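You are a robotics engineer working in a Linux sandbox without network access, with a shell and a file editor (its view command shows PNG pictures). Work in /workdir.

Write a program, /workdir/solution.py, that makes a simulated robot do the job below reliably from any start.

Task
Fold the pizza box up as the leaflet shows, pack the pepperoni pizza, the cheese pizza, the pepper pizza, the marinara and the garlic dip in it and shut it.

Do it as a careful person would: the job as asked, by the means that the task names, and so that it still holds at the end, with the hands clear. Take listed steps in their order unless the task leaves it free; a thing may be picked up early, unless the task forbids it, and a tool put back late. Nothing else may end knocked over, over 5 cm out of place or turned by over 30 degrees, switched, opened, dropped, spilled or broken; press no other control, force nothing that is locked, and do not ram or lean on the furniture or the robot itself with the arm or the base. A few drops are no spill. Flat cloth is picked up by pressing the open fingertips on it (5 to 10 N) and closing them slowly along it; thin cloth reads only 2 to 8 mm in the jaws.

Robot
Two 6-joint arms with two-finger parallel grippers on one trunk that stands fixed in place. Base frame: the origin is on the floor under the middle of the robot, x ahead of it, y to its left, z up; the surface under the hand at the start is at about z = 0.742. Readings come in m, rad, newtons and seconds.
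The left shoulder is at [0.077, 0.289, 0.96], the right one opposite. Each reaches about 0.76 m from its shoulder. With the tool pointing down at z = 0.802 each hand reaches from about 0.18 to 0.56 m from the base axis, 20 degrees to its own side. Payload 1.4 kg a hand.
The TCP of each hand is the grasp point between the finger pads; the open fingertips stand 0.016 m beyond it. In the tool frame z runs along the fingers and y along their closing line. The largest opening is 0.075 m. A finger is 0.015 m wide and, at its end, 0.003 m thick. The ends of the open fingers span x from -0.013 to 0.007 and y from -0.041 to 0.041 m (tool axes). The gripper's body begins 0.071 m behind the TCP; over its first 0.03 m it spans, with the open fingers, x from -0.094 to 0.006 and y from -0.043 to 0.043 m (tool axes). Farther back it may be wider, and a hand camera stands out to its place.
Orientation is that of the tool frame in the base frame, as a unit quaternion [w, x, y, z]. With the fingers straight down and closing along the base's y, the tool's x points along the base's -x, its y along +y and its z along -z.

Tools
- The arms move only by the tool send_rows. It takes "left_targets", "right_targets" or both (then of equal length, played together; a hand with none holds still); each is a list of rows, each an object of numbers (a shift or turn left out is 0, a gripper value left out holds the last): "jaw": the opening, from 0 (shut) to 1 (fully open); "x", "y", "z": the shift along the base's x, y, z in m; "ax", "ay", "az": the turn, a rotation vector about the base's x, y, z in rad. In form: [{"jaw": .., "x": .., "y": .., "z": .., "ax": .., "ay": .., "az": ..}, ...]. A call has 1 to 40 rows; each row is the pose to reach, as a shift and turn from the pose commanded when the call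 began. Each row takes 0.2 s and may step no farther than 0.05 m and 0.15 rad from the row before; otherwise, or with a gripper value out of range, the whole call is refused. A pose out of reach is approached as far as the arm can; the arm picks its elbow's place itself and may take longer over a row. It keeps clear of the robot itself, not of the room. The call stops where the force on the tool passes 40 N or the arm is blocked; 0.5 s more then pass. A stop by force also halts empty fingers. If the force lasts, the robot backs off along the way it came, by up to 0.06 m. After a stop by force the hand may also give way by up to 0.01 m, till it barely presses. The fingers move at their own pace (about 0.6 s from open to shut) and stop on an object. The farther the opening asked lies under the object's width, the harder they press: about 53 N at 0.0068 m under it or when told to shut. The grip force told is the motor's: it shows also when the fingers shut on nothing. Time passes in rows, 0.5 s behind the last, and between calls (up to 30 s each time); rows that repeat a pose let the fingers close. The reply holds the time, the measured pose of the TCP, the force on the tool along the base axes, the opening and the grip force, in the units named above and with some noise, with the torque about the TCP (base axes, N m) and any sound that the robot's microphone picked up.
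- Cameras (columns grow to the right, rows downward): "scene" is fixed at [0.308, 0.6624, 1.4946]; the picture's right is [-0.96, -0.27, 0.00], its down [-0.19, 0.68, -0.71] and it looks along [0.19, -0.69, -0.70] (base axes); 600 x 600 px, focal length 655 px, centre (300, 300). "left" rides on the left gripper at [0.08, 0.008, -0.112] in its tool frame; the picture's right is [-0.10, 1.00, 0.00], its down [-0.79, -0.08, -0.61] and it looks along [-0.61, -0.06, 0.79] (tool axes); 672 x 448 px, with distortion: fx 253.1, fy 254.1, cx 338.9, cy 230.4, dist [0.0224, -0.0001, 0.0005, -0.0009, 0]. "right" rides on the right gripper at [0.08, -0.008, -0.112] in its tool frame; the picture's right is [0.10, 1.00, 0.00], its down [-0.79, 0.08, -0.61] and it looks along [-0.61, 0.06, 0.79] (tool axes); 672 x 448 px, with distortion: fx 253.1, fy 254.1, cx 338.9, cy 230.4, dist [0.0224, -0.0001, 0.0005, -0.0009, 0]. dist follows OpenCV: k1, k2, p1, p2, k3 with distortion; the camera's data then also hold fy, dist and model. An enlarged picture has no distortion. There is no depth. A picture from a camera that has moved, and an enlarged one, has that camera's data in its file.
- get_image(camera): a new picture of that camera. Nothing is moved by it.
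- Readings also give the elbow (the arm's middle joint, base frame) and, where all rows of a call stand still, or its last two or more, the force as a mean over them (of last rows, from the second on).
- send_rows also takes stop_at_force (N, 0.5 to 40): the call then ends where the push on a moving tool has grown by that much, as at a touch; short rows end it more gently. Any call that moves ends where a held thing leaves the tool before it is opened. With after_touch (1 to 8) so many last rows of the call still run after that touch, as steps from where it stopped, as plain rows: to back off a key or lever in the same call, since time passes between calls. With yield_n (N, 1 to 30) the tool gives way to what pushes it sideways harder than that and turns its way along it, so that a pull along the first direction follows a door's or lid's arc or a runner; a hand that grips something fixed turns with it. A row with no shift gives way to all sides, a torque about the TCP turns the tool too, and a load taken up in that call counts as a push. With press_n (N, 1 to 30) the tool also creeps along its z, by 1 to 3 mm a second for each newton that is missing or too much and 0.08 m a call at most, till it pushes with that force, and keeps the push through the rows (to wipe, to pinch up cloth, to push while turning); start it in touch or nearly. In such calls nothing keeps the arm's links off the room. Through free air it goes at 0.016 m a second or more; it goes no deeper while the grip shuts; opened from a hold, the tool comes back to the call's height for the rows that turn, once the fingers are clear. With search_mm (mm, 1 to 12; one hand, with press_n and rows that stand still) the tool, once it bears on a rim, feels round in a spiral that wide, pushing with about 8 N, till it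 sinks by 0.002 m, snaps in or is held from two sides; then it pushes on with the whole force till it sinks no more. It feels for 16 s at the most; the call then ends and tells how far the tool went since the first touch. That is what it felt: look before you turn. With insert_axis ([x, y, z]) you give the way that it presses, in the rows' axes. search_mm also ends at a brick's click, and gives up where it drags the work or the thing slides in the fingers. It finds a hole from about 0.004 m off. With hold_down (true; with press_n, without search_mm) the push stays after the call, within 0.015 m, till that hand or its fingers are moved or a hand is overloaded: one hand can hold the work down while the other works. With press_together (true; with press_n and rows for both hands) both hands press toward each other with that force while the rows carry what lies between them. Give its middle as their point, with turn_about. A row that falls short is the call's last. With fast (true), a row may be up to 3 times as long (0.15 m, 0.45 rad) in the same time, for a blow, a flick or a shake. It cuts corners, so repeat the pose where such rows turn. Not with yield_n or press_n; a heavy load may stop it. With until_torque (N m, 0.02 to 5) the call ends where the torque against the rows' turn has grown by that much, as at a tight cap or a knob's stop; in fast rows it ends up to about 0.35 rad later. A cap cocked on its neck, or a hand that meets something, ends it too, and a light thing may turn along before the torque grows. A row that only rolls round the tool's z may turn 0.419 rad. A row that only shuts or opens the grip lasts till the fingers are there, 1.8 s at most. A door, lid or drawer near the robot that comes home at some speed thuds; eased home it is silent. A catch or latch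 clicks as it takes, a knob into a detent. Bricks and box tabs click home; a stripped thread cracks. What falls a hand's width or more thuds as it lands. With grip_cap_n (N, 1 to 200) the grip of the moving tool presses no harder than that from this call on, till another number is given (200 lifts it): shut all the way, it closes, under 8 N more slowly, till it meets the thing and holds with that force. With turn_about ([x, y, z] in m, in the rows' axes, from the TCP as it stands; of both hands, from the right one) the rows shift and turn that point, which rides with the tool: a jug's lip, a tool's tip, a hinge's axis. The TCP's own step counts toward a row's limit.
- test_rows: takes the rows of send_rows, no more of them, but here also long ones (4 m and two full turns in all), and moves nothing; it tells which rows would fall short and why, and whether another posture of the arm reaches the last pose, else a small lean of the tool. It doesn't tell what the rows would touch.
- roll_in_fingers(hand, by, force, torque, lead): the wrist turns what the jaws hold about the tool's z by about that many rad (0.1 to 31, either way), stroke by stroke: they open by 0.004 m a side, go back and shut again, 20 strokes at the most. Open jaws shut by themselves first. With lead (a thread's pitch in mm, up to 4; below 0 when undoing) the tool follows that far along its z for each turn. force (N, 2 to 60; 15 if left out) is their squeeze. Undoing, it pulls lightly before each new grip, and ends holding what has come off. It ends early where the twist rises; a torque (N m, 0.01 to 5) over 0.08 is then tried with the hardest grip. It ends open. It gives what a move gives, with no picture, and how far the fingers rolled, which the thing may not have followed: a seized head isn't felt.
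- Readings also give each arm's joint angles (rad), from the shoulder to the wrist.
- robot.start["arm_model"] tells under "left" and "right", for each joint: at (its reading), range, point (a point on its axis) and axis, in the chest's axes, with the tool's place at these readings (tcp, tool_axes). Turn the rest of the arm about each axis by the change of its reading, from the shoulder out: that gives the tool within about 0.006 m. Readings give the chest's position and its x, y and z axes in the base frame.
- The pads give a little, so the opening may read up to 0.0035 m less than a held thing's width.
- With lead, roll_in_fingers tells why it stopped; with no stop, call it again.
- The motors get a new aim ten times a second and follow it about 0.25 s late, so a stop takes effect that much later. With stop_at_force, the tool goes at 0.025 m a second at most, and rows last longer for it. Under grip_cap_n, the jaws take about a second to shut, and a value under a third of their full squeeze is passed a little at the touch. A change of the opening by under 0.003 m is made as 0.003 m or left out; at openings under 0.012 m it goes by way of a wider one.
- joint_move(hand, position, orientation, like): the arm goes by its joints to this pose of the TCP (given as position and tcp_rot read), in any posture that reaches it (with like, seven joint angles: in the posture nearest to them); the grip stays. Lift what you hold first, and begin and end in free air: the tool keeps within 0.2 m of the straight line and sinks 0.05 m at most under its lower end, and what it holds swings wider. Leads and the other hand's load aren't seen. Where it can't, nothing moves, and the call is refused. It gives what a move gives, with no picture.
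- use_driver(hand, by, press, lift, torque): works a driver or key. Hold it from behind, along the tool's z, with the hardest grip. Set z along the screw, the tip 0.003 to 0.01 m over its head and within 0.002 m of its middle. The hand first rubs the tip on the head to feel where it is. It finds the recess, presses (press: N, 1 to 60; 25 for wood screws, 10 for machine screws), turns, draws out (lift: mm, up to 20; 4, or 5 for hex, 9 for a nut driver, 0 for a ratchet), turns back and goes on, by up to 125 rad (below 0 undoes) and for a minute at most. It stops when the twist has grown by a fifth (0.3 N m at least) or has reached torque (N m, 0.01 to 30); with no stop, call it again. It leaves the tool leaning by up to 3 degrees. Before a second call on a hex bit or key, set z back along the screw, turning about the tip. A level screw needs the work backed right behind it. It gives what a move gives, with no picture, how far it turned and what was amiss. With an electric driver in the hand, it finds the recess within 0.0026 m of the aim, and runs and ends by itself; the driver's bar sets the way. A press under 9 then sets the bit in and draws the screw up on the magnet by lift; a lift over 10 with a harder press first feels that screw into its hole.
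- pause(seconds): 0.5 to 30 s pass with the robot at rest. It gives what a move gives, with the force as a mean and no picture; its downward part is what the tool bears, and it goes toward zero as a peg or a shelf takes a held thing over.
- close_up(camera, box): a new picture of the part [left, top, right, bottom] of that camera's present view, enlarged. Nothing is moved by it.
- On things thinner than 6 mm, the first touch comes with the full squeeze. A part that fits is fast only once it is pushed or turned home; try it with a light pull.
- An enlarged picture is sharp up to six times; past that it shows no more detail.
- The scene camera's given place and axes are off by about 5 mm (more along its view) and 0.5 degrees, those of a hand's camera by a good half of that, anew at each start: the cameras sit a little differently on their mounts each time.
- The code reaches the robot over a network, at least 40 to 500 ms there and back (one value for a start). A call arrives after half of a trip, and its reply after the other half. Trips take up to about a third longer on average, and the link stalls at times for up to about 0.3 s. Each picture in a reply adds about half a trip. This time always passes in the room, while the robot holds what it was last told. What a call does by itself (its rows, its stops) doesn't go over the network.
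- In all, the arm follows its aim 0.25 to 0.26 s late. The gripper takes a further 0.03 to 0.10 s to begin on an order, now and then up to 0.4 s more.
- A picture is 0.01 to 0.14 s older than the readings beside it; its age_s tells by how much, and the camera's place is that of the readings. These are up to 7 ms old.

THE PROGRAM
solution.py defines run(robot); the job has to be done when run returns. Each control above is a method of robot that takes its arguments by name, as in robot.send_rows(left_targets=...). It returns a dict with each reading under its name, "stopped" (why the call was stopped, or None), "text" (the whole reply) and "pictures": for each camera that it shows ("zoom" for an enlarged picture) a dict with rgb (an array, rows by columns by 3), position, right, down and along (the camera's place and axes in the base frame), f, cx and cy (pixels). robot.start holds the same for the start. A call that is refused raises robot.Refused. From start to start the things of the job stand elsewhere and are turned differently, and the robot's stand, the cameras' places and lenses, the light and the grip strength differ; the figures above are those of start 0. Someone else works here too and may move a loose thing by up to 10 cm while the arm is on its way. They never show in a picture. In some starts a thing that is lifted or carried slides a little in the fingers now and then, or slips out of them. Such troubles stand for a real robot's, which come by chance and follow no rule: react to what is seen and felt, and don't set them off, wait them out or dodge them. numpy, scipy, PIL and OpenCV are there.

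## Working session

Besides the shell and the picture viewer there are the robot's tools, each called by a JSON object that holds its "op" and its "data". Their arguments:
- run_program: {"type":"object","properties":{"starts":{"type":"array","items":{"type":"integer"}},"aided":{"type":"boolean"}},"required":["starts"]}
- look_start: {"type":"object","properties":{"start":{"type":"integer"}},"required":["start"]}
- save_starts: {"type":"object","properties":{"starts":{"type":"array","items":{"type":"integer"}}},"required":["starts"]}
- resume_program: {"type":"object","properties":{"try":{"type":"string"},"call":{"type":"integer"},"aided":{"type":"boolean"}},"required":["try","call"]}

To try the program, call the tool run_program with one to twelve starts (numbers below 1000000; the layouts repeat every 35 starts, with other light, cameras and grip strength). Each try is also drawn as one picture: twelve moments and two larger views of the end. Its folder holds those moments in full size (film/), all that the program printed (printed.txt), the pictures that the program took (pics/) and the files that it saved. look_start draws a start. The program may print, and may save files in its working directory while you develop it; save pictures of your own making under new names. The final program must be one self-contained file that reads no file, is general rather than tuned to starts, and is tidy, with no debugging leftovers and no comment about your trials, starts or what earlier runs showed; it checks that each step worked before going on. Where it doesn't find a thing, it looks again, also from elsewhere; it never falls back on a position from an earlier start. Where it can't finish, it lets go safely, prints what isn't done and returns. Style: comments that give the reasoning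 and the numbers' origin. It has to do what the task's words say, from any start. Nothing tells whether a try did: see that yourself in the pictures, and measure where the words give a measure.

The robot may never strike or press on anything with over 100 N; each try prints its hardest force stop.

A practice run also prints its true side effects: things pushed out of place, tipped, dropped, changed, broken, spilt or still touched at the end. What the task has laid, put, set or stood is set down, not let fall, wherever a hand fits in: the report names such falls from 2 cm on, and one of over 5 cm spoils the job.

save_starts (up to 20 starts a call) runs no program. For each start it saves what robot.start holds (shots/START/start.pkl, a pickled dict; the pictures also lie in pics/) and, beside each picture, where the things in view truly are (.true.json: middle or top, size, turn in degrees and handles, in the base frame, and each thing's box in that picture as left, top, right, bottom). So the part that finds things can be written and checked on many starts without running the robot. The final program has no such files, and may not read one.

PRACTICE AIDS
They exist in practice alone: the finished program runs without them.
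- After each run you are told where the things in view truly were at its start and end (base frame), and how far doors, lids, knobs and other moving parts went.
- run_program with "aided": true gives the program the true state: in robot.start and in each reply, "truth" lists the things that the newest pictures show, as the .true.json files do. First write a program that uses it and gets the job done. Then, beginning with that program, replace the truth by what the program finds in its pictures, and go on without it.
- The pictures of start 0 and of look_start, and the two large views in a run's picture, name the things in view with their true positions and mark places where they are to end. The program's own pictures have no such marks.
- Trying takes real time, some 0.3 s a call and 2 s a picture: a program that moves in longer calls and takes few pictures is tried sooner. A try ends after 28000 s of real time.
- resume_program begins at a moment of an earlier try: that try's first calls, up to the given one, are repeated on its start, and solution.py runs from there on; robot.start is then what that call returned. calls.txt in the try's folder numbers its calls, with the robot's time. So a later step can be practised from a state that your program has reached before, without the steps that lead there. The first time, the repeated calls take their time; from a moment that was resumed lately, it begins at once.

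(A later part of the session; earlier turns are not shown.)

```bash
cd /workdir && wc -l src/*.py && cat exp.py && cat mk
```

```text
    94 src/01_geom.py
   131 src/02_box.py
    61 src/03_arm.py
    88 src/04_solids.py
    75 src/05_view.py
   338 src/06_belief.py
    56 src/07_find.py
   451 src/08_motion.py
   259 src/09_fold.py
   170 src/10_front.py
   148 src/11_lid.py
   171 src/12_food.py
   164 src/13_pack.py
    85 src/14_main.py
   106 src/dev.py
  2397 total
@guarded
def run(robot):
    cell=begin(robot,'/workdir/m.pkl');b=cell.belief
    cell.lane=pose((381,-158,b['box'][2]),rz(-4));note(est(b))
    cell.inspect('left');survey_food(cell)
    for i,job in list(enumerate(jobs(cell)))[11:16]:
        insist(cell,job);mark(cell,str(i+1))
#!/bin/bash
# mk exp.py : builds a development solution.py
cd /workdir; cat src/[0-9]*.py src/dev.py ${1:-exp.py} > solution.py; python3 -c "import ast;ast.parse(open('solution.py').read())"
```

```bash
cd /workdir && cat src/11_lid.py src/14_main.py src/dev.py
```

```text
# ---------------------------------------------------------------------------------------------
# The lid. It takes about 1 N, and so does sliding the box, so the other hand always holds against.
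# ---------------------------------------------------------------------------------------------

def lid_step(belief, side, rotation, radius, back, lid, force=0.0, spare=0.0):
    """Shut fingers that reach in from one side and touch the lid's outer face, so far from its crease."""
    folds = {"back": back, "lid": lid}
    panel = belief.panel("lid", folds)
    frame = pose(apply(panel, (HALF_X + WALL + radius, side * 60, 0)), belief.box[:3, :3])
    step = fingers_at(frame, (0, 0, 0), rotation, folds=folds)
    points = apply(inverse(panel) @ step.tool, hand_points(0))
    depth = points[side * points[:, 1] < HALF_Y, 2].max() + CARD / 2 + spare
    return step._replace(tool=pose(-depth * panel[:3, 2]) @ step.tool, push=np.r_[force * panel[:3, 2], 0, 0, 0])


def side_options(belief, path):
    return {hand: [(abs(lean - 55) / 5 + abs(ahead) / 10, partial(path, belief, side, leaning(side * (ahead - 90), lean)))
                   for lean, ahead in itertools.product((45, 55, 62), (0, 15, -20))]
            for hand, side in zip(HANDS, (1, -1))}


def raise_path(belief, side, rotation):
    """The finger comes down to the lid's crease as soon as there is room, so that the back wall's crease takes the bend."""
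    def step(back, **more):
        return lid_step(belief, side, rotation, np.clip(62 / sin(max(back, 5)) - WALL, 0, 125), back, belief["lid"], **more)

    under, free = step(belief["back"], spare=12), step(50, spare=12)
    up = [step(back, force=2) for back in spaced(belief["back"], 90)]
    return [drawn_back(under, 55), under], up, [step(75), step(60), free, drawn_back(free, 55)]


def raise_lid(cell):
    belief = cell.belief
    hand, make = approach(cell, 340, 50, side_options(belief, raise_path), ("back", "lid", "left flap", "right flap"), held=ON_BASE)
    near, up, leave = make()
    cell.move(hand, near, speed=60)
    cell.work(hand, up, stride=12, most=8)
    cell.wait(SETTING)
    snap(cell,r=250)    # DEV
    cell.move(hand, leave, speed=70)
    belief.box_may_slide(4)
    belief.assume("back", 48, 10)
    belief.loosen("lid", 3)
    cell.inspect(hand)


def side_hold_path(belief, side, ahead, lean):
    """The slanted edges of the shut fingers lie across the top of a side wall."""
    point = apply(belief.box, (-40, side * HALF_Y, WALL))
    rotation = belief.box[:3, :3] @ rz(side * (ahead - 90)) @ ry(-lean) @ rz(180) @ DOWN
    step = Step(pose(point, rotation) @ pose((16, 0, -4)), 0)
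    return [raised(step, 50), raised(step, 5)], [bearing_on(step, point, belief.box[:3, :3] @ (0, -side, -15))]


def backstop_path(belief, side, lean, heading):
    """Shut fingers that stand on the table right behind the back wall, opposite the hand that tucks the lip in."""
    y = side * (45 + WALL * np.tan(np.radians(lean)))
    step = fingers_at(belief.box, (0, y, 0), rx(side * lean) @ rz(heading), folds={"back": 88, "lid": 52})
    points = apply(inverse(belief.box) @ step.tool, hand_points(0))
    lowest = points[:, 2].min()
    shift = HALF_X + 5 - points[points[:, 2] < lowest + WALL + 3, 0].min(), 0, -CARD / 2 - lowest
    step = step._replace(tool=pose(belief.box[:3, :3] @ shift) @ step.tool)
    away = step._replace(tool=pose(12 * belief.box[:3, 0]) @ step.tool)
    return [raised(away, 75), raised(away, 10), raised(step, 5)], [bearing_on(step, apply(step.tool, TIP), (0, 0, -14))]


def shut_path(belief, side, lean, ahead):
    """The open jaws reach in from one side: the rear fingertip pushes the lid, the front one catches and tucks the lip."""
    def step(back, lid, radius, gap=OPEN - 1, roll=0, tuck=0.0, spare=0.0):
        folds = {"back": back, "lid": lid}
        panel = belief.panel("lid", folds)
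        frame = pose(apply(panel, (HALF_X + WALL + radius, side * 58, 0)), belief.box[:3, :3] @ ry(-roll) @ rz(side * ahead))
        step = fingers_at(frame, (-gap / 2, 0, 0), rz(-side * 90) @ ry(-lean), gap, folds=folds)
        points = apply(step.tool, hand_points(gap))
        points = apply(inverse(panel), points[apply(inverse(frame), points)[:, 0] > -1])
        depth = points[(side * points[:, 1] < HALF_Y) & (points[:, 0] < 272), 2].max() + CARD / 2 + spare
        return step._replace(tool=pose(-depth * panel[:3, 2]) @ step.tool,
                             push=np.r_[(not spare) * panel[:3, 2] + tuck * belief.box[:3, 0], 0, 0, 0])

    back, lid = belief["back"], belief["lid"]
    behind = step(back, lid, 115, spare=8)
    swing = [step(*angles, 117) for angles in ((back, lid), (70, lid + 5), (88, 25)) if sum(angles) >= back + lid]
    # The lip has to pass the inner wall while the lid is still 20 degrees open.
    tuck = [step(87, 61, 100, 68, 12, 0.5), step(87, 69, 80, 65, 10, 2), step(87, 80, 80, 64, 9, 2)]
    press = [step(87, 81, 80, roll=4), step(87, 95, 100, roll=-8)]
    return [drawn_back(behind, 55), behind], swing + [step(88, 52, 120, 68, 10)], tuck, press


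def plan_shutting(cell, limit=Cell.TOO_TIGHT):
    """The cost, the hand that pushes, and what makes its path and the other hand's two."""
    belief, plans = cell.belief, [(np.inf, None, None, None, None)]
    for hand, side in zip(HANDS, (1, -1)):
        def beside(steps, touching, options):
            planner = Planner(cell, OTHER[hand], touching, [belief.joints_for(hand, step.tool) for step in steps])
            return planner.best(options, limit=limit)

        cost, _, push, _ = cell.choose([(abs(ahead) / 5 + abs(lean - 46) / 5, partial(shut_path, belief, side, lean, ahead))
                                        for lean, ahead in itertools.product((36, 42, 50), (0, 12, -12))], ("lid", "lip"), [hand])
        if push:
            _, swing, tuck, press = push()
            more, hold = beside(swing, [OTHER[hand]], [(ahead / 15 + (40 - lean) / 4, partial(side_hold_path, belief, -side, ahead, lean))
                                                       for ahead, lean in itertools.product((0, 15, 30), (33, 40))])
            most, stop = beside(swing[-1:] + tuck + press, ("back", "lid", "left back ear", "right back ear", "base"),
                                [(lean / 15 + abs(abs(heading) - 90) / 10, partial(backstop_path, belief, side, lean, heading))
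                                 for lean, heading in itertools.product((10, 20, 30, 38), (90, -90, 70, -70, 110, -110))])
            plans.append((cost + more + most, hand, push, hold, stop))
    return min(plans, key=lambda plan: plan[0])


def shut_lid(cell, attempt):
    belief = cell.belief
    make_room(cell, [in_lane(cell, x, yaw) for x in (360, 330, 390) for yaw in (0, 20, -20)], partial(plan_shutting, cell), 60)
    cost, hand, push, hold, stop = plan_shutting(cell)
    note('shut',cost,hand,[brief(m.args[1:]) for m in (push,hold,stop) if m])    # DEV
    if cost > cell.TOO_TIGHT:
        raise Trouble("the arms have no room to shut the lid")
    other, place = OTHER[hand], belief["box"][:2]
    cell.park(hand)
    if not cell.arrive(other, hold()[0][0], place, True):
        raise Trouble("the box has moved")
    (over, on), (near, swing, tuck, press), (behind, down) = hold(), push(), stop()
    cell.move(other, over + on, speed=50, rest=2)
    cell.go(hand, near[0])
    cell.move(hand, near, speed=60)
    cell.work(hand, swing, stride=30, most=3)
    for name, angle in swing[-1].folds.items():
        belief.assume(name, angle, 3)
    cell.move(other, [over[1], drawn_back(over[1], 80)], speed=50)
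    cell.go(other, behind[0])
    snap(cell,cam=other)    # DEV
    cell.move(other, behind + down, speed=50, rest=2)
    show(cell,other,'stop');snap(cell,cam=hand);mark(cell,'swung')    # DEV
    for s in tuck+press: cell.work(hand, [s], stride=12, most=3);snap(cell,cam=hand)    # DEV
    cell.wait(2 * SETTING)
    cell.move(hand, [raised(press[-1], 12)], speed=10)
    snap(cell,cam=hand)    # DEV
    cell.move(other, behind[::-1], speed=50)
    cell.move(hand, [drawn_back(raised(press[-1], 12), 90)], speed=60)
    snap(cell,cam=hand)    # DEV
    belief.box_may_slide(8)
    belief.assume("back", 86, 2)
    belief.assume("lid", 93, 3)
    belief.assume("lip", 86, 3)
    cell.inspect(hand)


# ---------------------------------------------------------------------------------------------
# The job. Every step ends with a look at the box, and is repeated till that shows it done.
# ---------------------------------------------------------------------------------------------

def survey(cell):
    """Find the blank, and by it the errors of both arms and all cameras."""
    belief = cell.belief
    find_box(belief, cell.scene)
    for hand in HANDS:
        belief.see_fingertips(View(hand, cell.robot.start["pictures"][hand]))
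    for hand, s in zip(HANDS, (1, -1)):
        cell.lane = belief.box
        cell.inspect(hand)
        for point, heading in (((-40, s * 80, 0), s * 30), ((90, s * 70, 0), -s * 30), ((60, -s * 70, 0), -s * 60)):
            view = cell.view_of(hand, apply(belief.box, point), 200, heading)
            belief.see_fingertips(view)
            belief.see_box(view)
    cell.lane = belief.box
    survey_food(cell)


def lift_lid(cell, attempt):
    if cell.belief["back"] + cell.belief["lid"] < 22:
        tip_box(cell, "back", 60, 340, SETTING)
    raise_lid(cell)


# A step is done when its measure is good; after a second attempt, fair will do.
Job = namedtuple("Job", "text action measure good fair")


def jobs(cell):
    belief = cell.belief

    def angle(*names):
        return lambda: sum(belief[name] for name in names)

    # The ears must pass under the rolled front wall, and the lid's side flaps inside the walls.
    for side in HANDS:
        yield Job(f"fold the {side} side up", partial(fold_flap, cell, side, FARTHEST), angle(side), 82, 76)
    for ear in ("left front ear", "right front ear"):
        yield Job(f"fold the {ear} in", partial(fold_ear, cell, ear, 138), angle(ear), 70, 62)
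    for ear in ("right back ear", "left back ear"):
        yield Job(f"fold the {ear} in", partial(fold_ear, cell, ear, 152), angle(ear), 86, 84)
    yield Job("roll the front wall over and lock it", partial(fold_front, cell), lambda: bool(belief.locked), True, True)
    for side in HANDS:
        yield Job(f"fold the lid's {side} flap", partial(fold_flap, cell, side + " flap", FARTHEST), angle(side + " flap"), 86, 82)
    # The lip is left springy: its pressure on the inner wall is what keeps the lid shut.
    yield Job("fold the lid's front flap", partial(fold_flap, cell, "lip", 112), angle("lip"), 58, 50)
    yield Job("raise the back wall and the lid", partial(lift_lid, cell), angle("back", "lid"), 37, 33)
    for name in WAYS_IN:
        yield Job(f"pack the {name}", partial(pack, cell, name), partial(room_round, cell, name), -2, -10)
    yield Job("shut the lid", partial(shut_lid, cell), angle("back", "lid"), 175, 171)


def insist(cell, job):
    for attempt in range(5):
        try:
            job.action(attempt)
        except (Trouble, cell.robot.Refused) as trouble:
            print(f"Trouble when trying to {job.text}: {trouble}")
            note('TROUBLE',job.text,trouble)    # DEV
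            cell.let_go()
            cell.belief.box_may_slide(12)
            cell.inspect(cell.last_moved)
        note(f'JOB {job.text} #{attempt} -> {job.measure():.0f}')    # DEV
        if job.measure() >= (job.fair if attempt else job.good):
            return
    raise Trouble("five attempts have failed")


def run(robot):
    cell = Cell(robot)
    left_to_do = list(jobs(cell))
    try:
        survey(cell)
        while left_to_do:
            insist(cell, left_to_do[0])
            del left_to_do[0]
    except (Trouble, robot.Refused) as trouble:
        print(f"Stopped: {trouble}. Not done: {'; '.join(job.text for job in left_to_do)}.")
        cell.let_go()
    for hand in HANDS:
        with contextlib.suppress(Trouble, robot.Refused):
            cell.park(hand)

# ======================= development only =======================
import pickle as _pk, os as _os, time as _time
np.set_printoptions(precision=1,suppress=True,linewidth=220)
_log=open('log.txt','w'); _S={'n':0,'calls':0,'truth':{},'cell':None}
def note(*a):
    _log.write(' '.join(f'{x:.2f}' if isinstance(x,(float,np.floating)) else str(x) for x in a)+'\n');_log.flush()
_N={'left side':'left','right side':'right','front wall':'front','wall top':'top','inner wall':'inner','back wall':'back','left lid wing':'left flap','right lid wing':'right flap','front flap':'lip','lid flap':'lip'}
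def _sh(n): return {'left':'L','right':'R'}.get(n,''.join(w[0] for w in n.split()) if ' ' in n else n)
class Spy:
    def __init__(s,r): s._r=r; s.start=r.start; s.Refused=r.Refused; s._t(r.start)
    def _t(s,r):
        _S['truth']={_N.get(n:=x['name'].replace('pizza box ',''),n):x for x in r.get('truth',[])}
    def __getattr__(s,n):
        def f(**k):
            r=getattr(s._r,n)(**k);_S['calls']+=1;s._t(r)
            for l in r['text'].split('\n'):
                if any(w in l for w in('sound','click','heard','thud','left the','slip','reach','stopped')): note('  TEXT',l)
            return r
        return f
def truth(full=False):
    T=_S['truth'];b=T.get('pizza box')
    now={_sh(k):(f"{v['now']:.0f}" if abs(v['now'])>2.5 else '0') for k,v in sorted(T.items()) if 'now' in v}
    if b: now['box']='(%.0f %.0f %.0f y%.0f t%.0f)'%(*np.array(b['centre'])*1000,b['yaw']+90,b['tilt'])
    old=_S.setdefault('told',{});out=' '.join(f'{k}={v}' for k,v in now.items() if old.get(k,'0')!=v or(full and v!='0'));old.update(now)
    return 'T '+out if out else ''
def est(b): return f"E {b['box'][[0,1,2,5]]} "+' '.join(f'{_sh(k)}={b[k]:.0f}'+'?'*(k in b.vague()) for k in sorted(CREASES) if abs(b[k])>2.5)
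def show(cell,h,t='',finger=0):
    b=cell.belief;a=cell.arms[h];want=apply(inverse(b.box)@a.step.tool,TIP+(0,finger*a.step.gap/2,0));r=b.reading
    note(f"#{_S['calls']} {t} {h[0]} tip",cell.tip(h,finger),'err',cell.tip(h,finger)-want,'rot',np.degrees(rotvec(b.tool(h)[:3,:3]@a.step.tool[:3,:3].T))@b.box[:3,:3],'F',np.array(r[h+'_ft_force']),f"gap {b.gap(h):.1f}/{r[h+'_finger_force']:.0f}",truth())
def tell_fit(self,view):
    _S['q'].append(f'{self.share:.2f}'+','.join(map(_sh,self.doubted[:3])))
    im=view.rgb[...,::-1].copy();l=self.outline(view,np.arange(len(EDGE_POINT)),self.robot_solids(view.camera))
    for p,s in zip(l.pixels,self.support(view,l)): cv2.circle(im,(int(p[0]*8),int(p[1]*8)),7,(255,0,0) if s>.5 else (0,0,255),-1,cv2.LINE_AA,3)
    cv2.imwrite(f"fit_{_S['calls']:03}_{view.camera}.jpg",im)
_see=Belief.see_box
def _see_box(self,view,*a):
    n=f"{_S['calls']:03}_{view.camera}";_S['q']=[]
    pre=(self.state.copy(),self.covariance.copy(),{k:v for k,v in self.reading.items() if k!='pictures'})
    _pk.dump((pre,{k:v for k,v in view.__dict__.items() if k!='tree'},_S['truth'],{k:v for k,v in _S['start'].items() if k!='pictures'}),open(f'look_{n}.pkl','wb'))
    ok=_see(self,view,*a)
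    e,t=errs(self) if ok else "LOST",truth()
    if e or t or len(_S['q'])>1 or self.share<.85: note(f"  look {n} q={'/'.join(_S['q'])}",e,t)
    return ok
Belief.see_box=_see_box
def snap(cell,p=(0,0,20),r=130,cam='scene'):
    v=cell.close_up(apply(cell.belief.box,p),r) if cam=='scene' else cell.picture(cam)
    cv2.imwrite(f"snap_{_S['calls']:03}.jpg",v.rgb[...,::-1]);note('  snap',_S['calls'],truth())
def mark(cell,name):
    cell.belief.reading=cell.robot.pause(seconds=.5)
    d={k:v for k,v in cell.__dict__.items() if k not in('robot','belief','arms','scene')};d['_locked']=cell.belief.locked
    _pk.dump((_S['start'],cell.belief.state,cell.belief.covariance,{h:(a.command,a.joints,a.heading,tuple(a.step)) for h,a in cell.arms.items()},d,_S['calls']),open(f'mark_{name}.pkl','wb'))
    note('MARK',name,'call',_S['calls'],'t',cell.belief.reading['time'])
def begin(robot,saved=None):
    robot=Spy(robot);_S['start']=now=robot.start
    if saved is None: return Cell(robot)
    robot.start,x,P,arms,d,_S['calls']=_pk.load(open(saved,'rb'));_S['start']=robot.start
    cell=Cell(robot);cell.__dict__.update(d);b=cell.belief;b.state,b.covariance,b.reading=x,P,now;b.locked=d.get('_locked',set())
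    for h,a in cell.arms.items(): a.command,a.joints,a.heading,s=arms[h];a.step=Step(*s);a.step=a.step._replace(push=np.r_[a.step.push,0,0,0][:6])
    return cell
def zoomtip(cell,h,box=(270,140,410,233)):
    im=cell.robot.close_up(camera=h,box=list(box))['pictures']['zoom']['rgb'];cv2.imwrite(f"snap_{_S['calls']:03}.jpg",np.asarray(im)[...,::-1])
def brief(a):
    if isinstance(a,dict): return '{'+' '.join(f'{_sh(k)}:{brief(v)}' for k,v in a.items())+'}'
    if isinstance(a,(tuple,list)): return '('+' '.join(map(brief,a))+')'
    if isinstance(a,np.ndarray): return brief(list(a[:3,3] if len(a)==4 and a.ndim>1 else 100*a[:,2] if a.ndim>1 else a))
    return f'{a:.0f}' if isinstance(a,(float,np.floating)) else str(a)[:30]
def guarded(f):
    def run(robot):
        try: f(robot)
        except Exception:
            import traceback;note(traceback.format_exc()[-700:])
    return run
def errs(b):
    T=_S['truth'];out=[f"{_sh(k)}={b[k]:.0f}{'?'*(k in b.vague())}"+(f"({T[k]['now']:.0f})" if k in T else '') for k in CREASES if k in b.vague() or k in T and abs(b[k]-T[k]['now'])>3.5]
    if 'pizza box' in T:
        t=T['pizza box'];d=b['box'][[0,1,2,5]]-[*np.array(t['centre'])*1000,t['yaw']+90]
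        if np.abs(d-_S.get('d',0)).max()>2.5: out.append(f'dbox={d}');_S['d']=d
    elif not T: return est(b)
    return 'E '+' '.join(out) if out else ''
def play(robot,first=0,last=99,saved=None):
    cell=begin(robot,saved)
    if not saved: survey(cell);mark(cell,'0')
    for i,job in list(enumerate(jobs(cell)))[first:last]:
        insist(cell,job);mark(cell,str(i+1))
    return cell

F={'rough':0}
def tell_food(n,fits): F[n]=fits
def keep(cell,view):
    b=cell.belief
    pre=(b.state.copy(),b.covariance.copy(),{k:v for k,v in b.reading.items() if k!='pictures'})
    _pk.dump((pre,{k:v for k,v in view.__dict__.items() if k!='tree'},_S['truth'],{k:v for k,v in _S['start'].items() if k!='pictures'}),open(f"food_{_S['calls']:03}_{view.camera}.pkl",'wb'))
_nf=note_food
def note_food(cell,view,*a):
    keep(cell,view);r=_nf(cell,view,*a);T=_S['truth'];out=[];cv2.imwrite(f"food_{_S['calls']:03}.jpg",view.rgb[...,::-1])
    for n in sorted(r):
        s=n[:7].strip()+'%.2f'%max(f[0] for f in F[n])
        if n in T:
            c=np.array(T[n]['centre'])*1000-(0,0,T[n]['size'][2]*500);d=cell.food[n][:3,3]-c
            if n in cell.packed and 'pizza box' in T:
                t=T['pizza box'];q=apply(inverse(pose(np.array(t['centre'])*1000,rz(t['yaw']+90))),c);d=cell.packed[n][:3,3]-q
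                if np.abs(q-_S.get(n,0)).max()>2: s+=f"@{brief(q)}y{T[n]['yaw']-t['yaw']-90:.0f}";_S[n]=q
            if np.abs(d).max()>3.5: s+='d'+brief(d)
        out.append(s)
    note(f"  food {_S['calls']}{view.camera[0]}",*out);return r
```

```bash
cd /workdir && cat src/01_geom.py src/02_box.py src/04_solids.py
```

```text
import cmath
import contextlib
import heapq
import itertools
import math
import re
from collections import namedtuple
from functools import lru_cache, partial

import cv2
import numpy as np
from scipy.ndimage import gaussian_filter1d, map_coordinates
from scipy.spatial import ConvexHull, cKDTree
from scipy.spatial.transform import Rotation

# Lengths are in millimetres and angles in degrees throughout, except for joint angles and
# rotation vectors (rad). Poses are 4 x 4 matrices. Only the calls to the robot use metres.

HANDS = ("left", "right")
IDENTITY = np.eye(4)


def turn(vector):
    """The matrix of a rotation vector."""
    x, y, z = map(float, vector)
    angle = math.hypot(x, y, z) or 1e-12
    c, s, t = math.cos(angle), math.sin(angle) / angle, (1 - math.cos(angle)) / angle ** 2
    return np.array([[c + t * x * x, t * x * y - s * z, t * x * z + s * y],
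                     [t * x * y + s * z, c + t * y * y, t * y * z - s * x],
                     [t * x * z - s * y, t * y * z + s * x, c + t * z * z]])


def rotvec(matrix):
    return Rotation.from_matrix(matrix).as_rotvec()


def rx(degrees):
    return turn([math.radians(degrees), 0, 0])


def ry(degrees):
    return turn([0, math.radians(degrees), 0])


def rz(degrees):
    return turn([0, 0, math.radians(degrees)])


def sin(degrees):
    return math.sin(math.radians(degrees))


def cos(degrees):
    return math.cos(math.radians(degrees))


def yaw_of(matrix):
    return math.degrees(math.atan2(matrix[1, 0], matrix[0, 0]))


def unit(vector):
    vector = np.asarray(vector, float)
    return vector / np.maximum(np.linalg.norm(vector, axis=-1, keepdims=True), 1e-9)


def pose(position=(0, 0, 0), rotation=np.eye(3)):
    matrix = IDENTITY.copy()
    matrix[:3, :3], matrix[:3, 3] = rotation, position
    return matrix


def inverse(matrix):
    return pose(-matrix[:3, 3] @ matrix[:3, :3], matrix[:3, :3].T)


def apply(matrix, points):
    return np.asarray(points, float) @ matrix[:3, :3].T + matrix[:3, 3]


def about(point, vector):
    """The turn by a rotation vector about an axis through a point."""
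    rotation = turn(vector)
    return pose(point - rotation @ point, rotation)


def between(first, last, share):
    swing = rotvec(last[:3, :3] @ first[:3, :3].T)
    return pose(first[:3, 3] + share * (last[:3, 3] - first[:3, 3]), turn(share * swing) @ first[:3, :3])


def read_pose(reading, hand):
    w, x, y, z = reading[hand + "_tcp_rot"]
    return pose(1000 * np.array(reading[hand + "_position"]), Rotation.from_quat([x, y, z, w]).as_matrix())


# ---------------------------------------------------------------------------------------------
# The box. Its frame lies in the middle of the base, half way through the card, with x toward
# the lid and y to the left. The outlines are those of the flat blank, measured from above.
# ---------------------------------------------------------------------------------------------

CARD = 3.0
HALF_X, HALF_Y = 76.5, 91.5    # the creases round the base
WALL = 49.5                    # from a wall's crease to its upper edge
EAR_X = 73.5                   # the ears' creases


def mirrored(half):
    return half + [(x, -y) for x, y in reversed(half)]


def blank_panels():
    """name: (parent, a point of the crease, the crease's axis, convex outline)."""
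    panels = {
        "base": (None, (0, 0), (0, 0), mirrored([(76.5, 91.5), (-76.5, 91.5)])),
        "front": ("base", (-76.5, 0), (0, 1), mirrored([(-76.5, 93.2), (-125.8, 93.2)])),
        "top": ("front", (-125.8, 0), (0, 1), mirrored([(-125.8, 89), (-132.5, 89)])),
        "inner": ("top", (-132.5, 0), (0, 1), mirrored([(-132.5, 89), (-179.3, 86)])),
        "back": ("base", (76.5, 0), (0, -1), mirrored([(126, 92), (76.5, 92)])),
        "lid": ("back", (126, 0), (0, -1), mirrored([(270, 88), (126, 88)])),
        "lip": ("lid", (270, 0), (0, -1), mirrored([(313, 70.5), (270, 83.3)])),
    }
    for side, s in (("left", 1), ("right", -1)):
        ear = [(73.5, 95.3), (132, 95.3), (132, 129.2), (112, 139.2), (73.5, 139.2)]
        flap = [(134, 88), (136, 96.5), (141, 104), (149.5, 111.7), (163, 120.6), (179, 128.7),
                (248.5, 128.7), (265.5, 88)]
        panels[side] = ("base", (0, s * 91.5), (s, 0),
                        [(75, s * 91.5), (75, s * 141.2), (-75, s * 141.2), (-75, s * 91.5)])
        panels[side + " back ear"] = (side, (73.5, 0), (0, -1), [(x, s * y) for x, y in ear])
        panels[side + " front ear"] = (side, (-73.5, 0), (0, 1), [(-x, s * y) for x, y in ear])
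        panels[side + " flap"] = ("lid", (0, s * 86.7), (s, 0), [(x, s * y) for x, y in flap])
    return panels


PANELS = blank_panels()
CREASES = [name for name in PANELS if name != "base"]


@lru_cache(2000)
def hinged(name, angle):
    _, point, axis, _ = PANELS[name]
    return about(np.r_[point, 0.0], np.radians(angle) * np.r_[axis, 0.0])


def panel_poses(angles):
    """For each panel, the motion that takes it from the flat blank to the folded box."""
    poses = {"base": np.eye(4)}
    for name in CREASES:
        poses[name] = poses[PANELS[name][0]] @ hinged(name, angles[name])
    return poses


def sides_of(outline):
    """Start, end and outward normal of each side of a convex outline."""
    start = np.array(outline, float)
    end = np.roll(start, -1, 0)
    normal = unit((end - start)[:, ::-1] * [1, -1])
    normal *= np.sign(np.sum(normal * (start - start.mean(0)), 1))[:, None]
    return start, end, normal


PANEL_SIDES = {name: sides_of(panel[3]) for name, panel in PANELS.items()}


def outside(name, points):
    """How far points of the blank's plane lie outside a panel (below 0 inside it)."""
    start, _, normal = PANEL_SIDES[name]
    return (points[..., :2] @ normal.T - np.sum(start * normal, 1)).max(-1)


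def blank_edges(spacing=4.0):
    """Points along the blank's edges: their panel, place, outward normal, and whether they lie on a crease.

    Creases count as edges round the two panels that end up on top of the box.
    """
    found = []
    for number, name in enumerate(PANELS):
        sides = list(zip(*PANEL_SIDES[name]))
        for s in (1, -1) * (name == "base"):    # the slots for the tabs
            start, end, normal = sides_of([(-72, s * 32), (-67.3, s * 32), (-67.3, s * 69), (-72, s * 69)])
            sides += zip(start, end, -normal)
        for start, end, normal in sides:
            count = max(1, int(np.linalg.norm(end - start) / spacing))
            for share in (np.arange(count) + 0.5) / count:
                point = start + share * (end - start)
                creased = any(outside(other, point + 0.5 * normal) < 0 for other in PANELS if other != name)
                if name == "inner" and normal[0] < -0.9 and 33 < abs(point[1]) < 68:
                    point = point + 3 * normal    # the tabs
                if not creased or name in ("top", "lid"):
                    found.append((number, np.r_[point + creased * (normal * (1, 0)), 0], np.r_[normal, 0], creased))
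    return [np.array(column) for column in zip(*found)]


EDGE_PANEL, EDGE_POINT, EDGE_NORMAL, EDGE_CREASED = blank_edges()


def carries(crease, panel):
    return panel is not None and (panel == crease or carries(crease, PANELS[panel][0]))


CARRIES = np.array([[carries(crease, panel) for panel in PANELS] for crease in PANELS])


def carried_edges(*creases):
    """Which edge points move with any of these creases."""
    return CARRIES[[list(PANELS).index(name) for name in creases]].any(0)[EDGE_PANEL]


@lru_cache(None)
def crease_frame(name, along=0.0):
    """A frame of the flat blank on a crease, by its panel's middle: x along it, y into the panel."""
    _, point, axis, outline = PANELS[name]
    x = np.r_[axis, 0.0]
    ends = np.array(outline) @ axis
    return pose(np.r_[point, 0] + x * (along + (ends.min() + ends.max()) / 2), np.c_[x, np.cross((0, 0, 1), x), (0, 0, 1)])


@lru_cache(None)
def far_edge(name):
    """The corners of a panel that lie farthest from its crease, in the crease's frame."""
    corners = apply(inverse(crease_frame(name)), [(x, y, 0) for x, y in PANELS[name][3]])
    return corners[corners[:, 1] > corners[:, 1].max() - 0.1]


def width_of(name):
    return far_edge(name)[0, 1]

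# ---------------------------------------------------------------------------------------------
# Convex solids, to tell what a camera can see and what a hand would meet.
# ---------------------------------------------------------------------------------------------

def solid(corners):
    """The planes (n, d) of the corners' hull: n . x + d < 0 inside."""
    return np.unique(ConvexHull(corners).equations.round(5), axis=0)


def lofted(*layers):
    """Corners in the tool frame, from layers (height over the fingertips, x from, to, y from, to)."""
    return np.array([(x, y, TIP[2] - h) for h, x0, x1, y0, y1 in layers for x in (x0, x1) for y in (y0, y1)])


# The gripper as measured in pictures from the side. A finger is a triangular plate: its edge on
# the camera's side is straight, the other slants at 45 degrees.
FINGER_PARTS = [lofted((0, -4.5, 6.5, 0, 2.2), (28, -32, 7, 0, 6.8)),
                lofted((28, -32, 7, 0, 6.8), (55, -62, 7, 1, 18.5)),
                lofted((55, -62, 7, 1, 18.5), (66, -94, 7, 2, 23.5), (83, -94, 7, 2, 23.5))]
HAND_PARTS = [lofted((77, -94, 7, -43, 43), (105, -94, 7, -43, 43)),
              lofted((105, -72, -16, -28, 28), (210, -72, -16, -28, 28)),
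              lofted((133, -16, 75, -12, 12), (143, -16, 75, -12, 12)),
              lofted((123, 72, 100, -20, 20), (153, 72, 100, -20, 20))]
FINGER_SOLIDS = {s: [solid(part * [1, s, 1]) for part in FINGER_PARTS] for s in (1, -1)}
HAND_SOLIDS = [solid(part) for part in HAND_PARTS]
PANEL_SOLIDS = [solid([(x, y, z) for x, y in panel[3] for z in (-CARD / 2, CARD / 2)]) for panel in PANELS.values()]


def wireframe(parts, spacing=14):
    """Points along the edges of eight-cornered parts."""
    return np.unique(np.vstack([np.linspace(part[i], part[i | bit], 2 + int(np.linalg.norm(part[i] - part[i | bit]) / spacing))
                                for part in parts for i in range(8) for bit in (1, 2, 4)]).round(2), axis=0)


FINGER_POINTS, HAND_POINTS = wireframe(FINGER_PARTS), wireframe(HAND_PARTS, 25)


@lru_cache(100)
def hand_points(gap):
    finger = FINGER_POINTS + (0, gap / 2, 0)
    return np.r_[finger, finger * (1, -1, 1), HAND_POINTS]


def block(low, high):
    return np.c_[np.r_[np.eye(3), -np.eye(3)], np.r_[-np.asarray(high, float), low]]


def hand_solids(tool, gap, with_camera=True):
    """(pose, planes) of a gripper's parts."""
    parts = [(tool @ pose((0, s * gap / 2, 0)), planes) for s in (1, -1) for planes in FINGER_SOLIDS[s]]
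    return parts + [(tool, planes) for planes in HAND_SOLIDS[:4 if with_camera else 2]]


def link_solids(points, axes):
    """(pose, planes) of square beams round an arm's links and its wrist motor."""
    wrist = points[5] + axes[5] * ((points[4] - points[5]) @ axes[5])
    parts = []
    for first, last, across in ((points[1], points[2], axes[1]), (points[2], points[3], axes[1]),
                                (points[3], wrist, axes[1]), (wrist, wrist + 60 * unit(points[4] - wrist), axes[1])):
        along = unit(last - first)
        frame = pose(first, np.c_[along, across, np.cross(along, across)])
        parts.append((frame, block((-40, -42, -42), (np.linalg.norm(last - first) + 40, 42, 42))))
    return parts


def hides(frame, planes, eye, points, margin):
    """Which of the lines from the eye to the points pass through a solid grown by a margin."""
    normals = planes[:, :3] @ frame[:3, :3].T
    gap = (eye - frame[:3, 3]) @ normals.T + planes[:, 3] - margin
    rate = (points - eye) @ normals.T
    crossing = -gap / np.where(np.abs(rate) < 1e-9, 1e-9, rate)
    enter = np.where(rate <= -1e-9, crossing, 0).max(1, initial=0)
    leave = np.where(rate > -1e-9, crossing, 1).min(1, initial=1)
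    return enter < leave


def distance_to(solids):
    """A function that tells how near any of its points comes to any of the (pose, planes)."""
    most = max(len(planes) for _, planes in solids)
    table = np.empty((most, len(solids), 4), np.float32)
    for number, (frame, planes) in enumerate(solids):
        table[:len(planes), number] = planes @ inverse(frame)
        table[len(planes):, number] = table[0, number]
    normals, offsets = table[..., :3].reshape(-1, 3), table[..., 3].reshape(-1, 1)
    return lambda points: float((normals @ np.float32(points.T) + offsets).reshape(most, -1).max(0).min())
```

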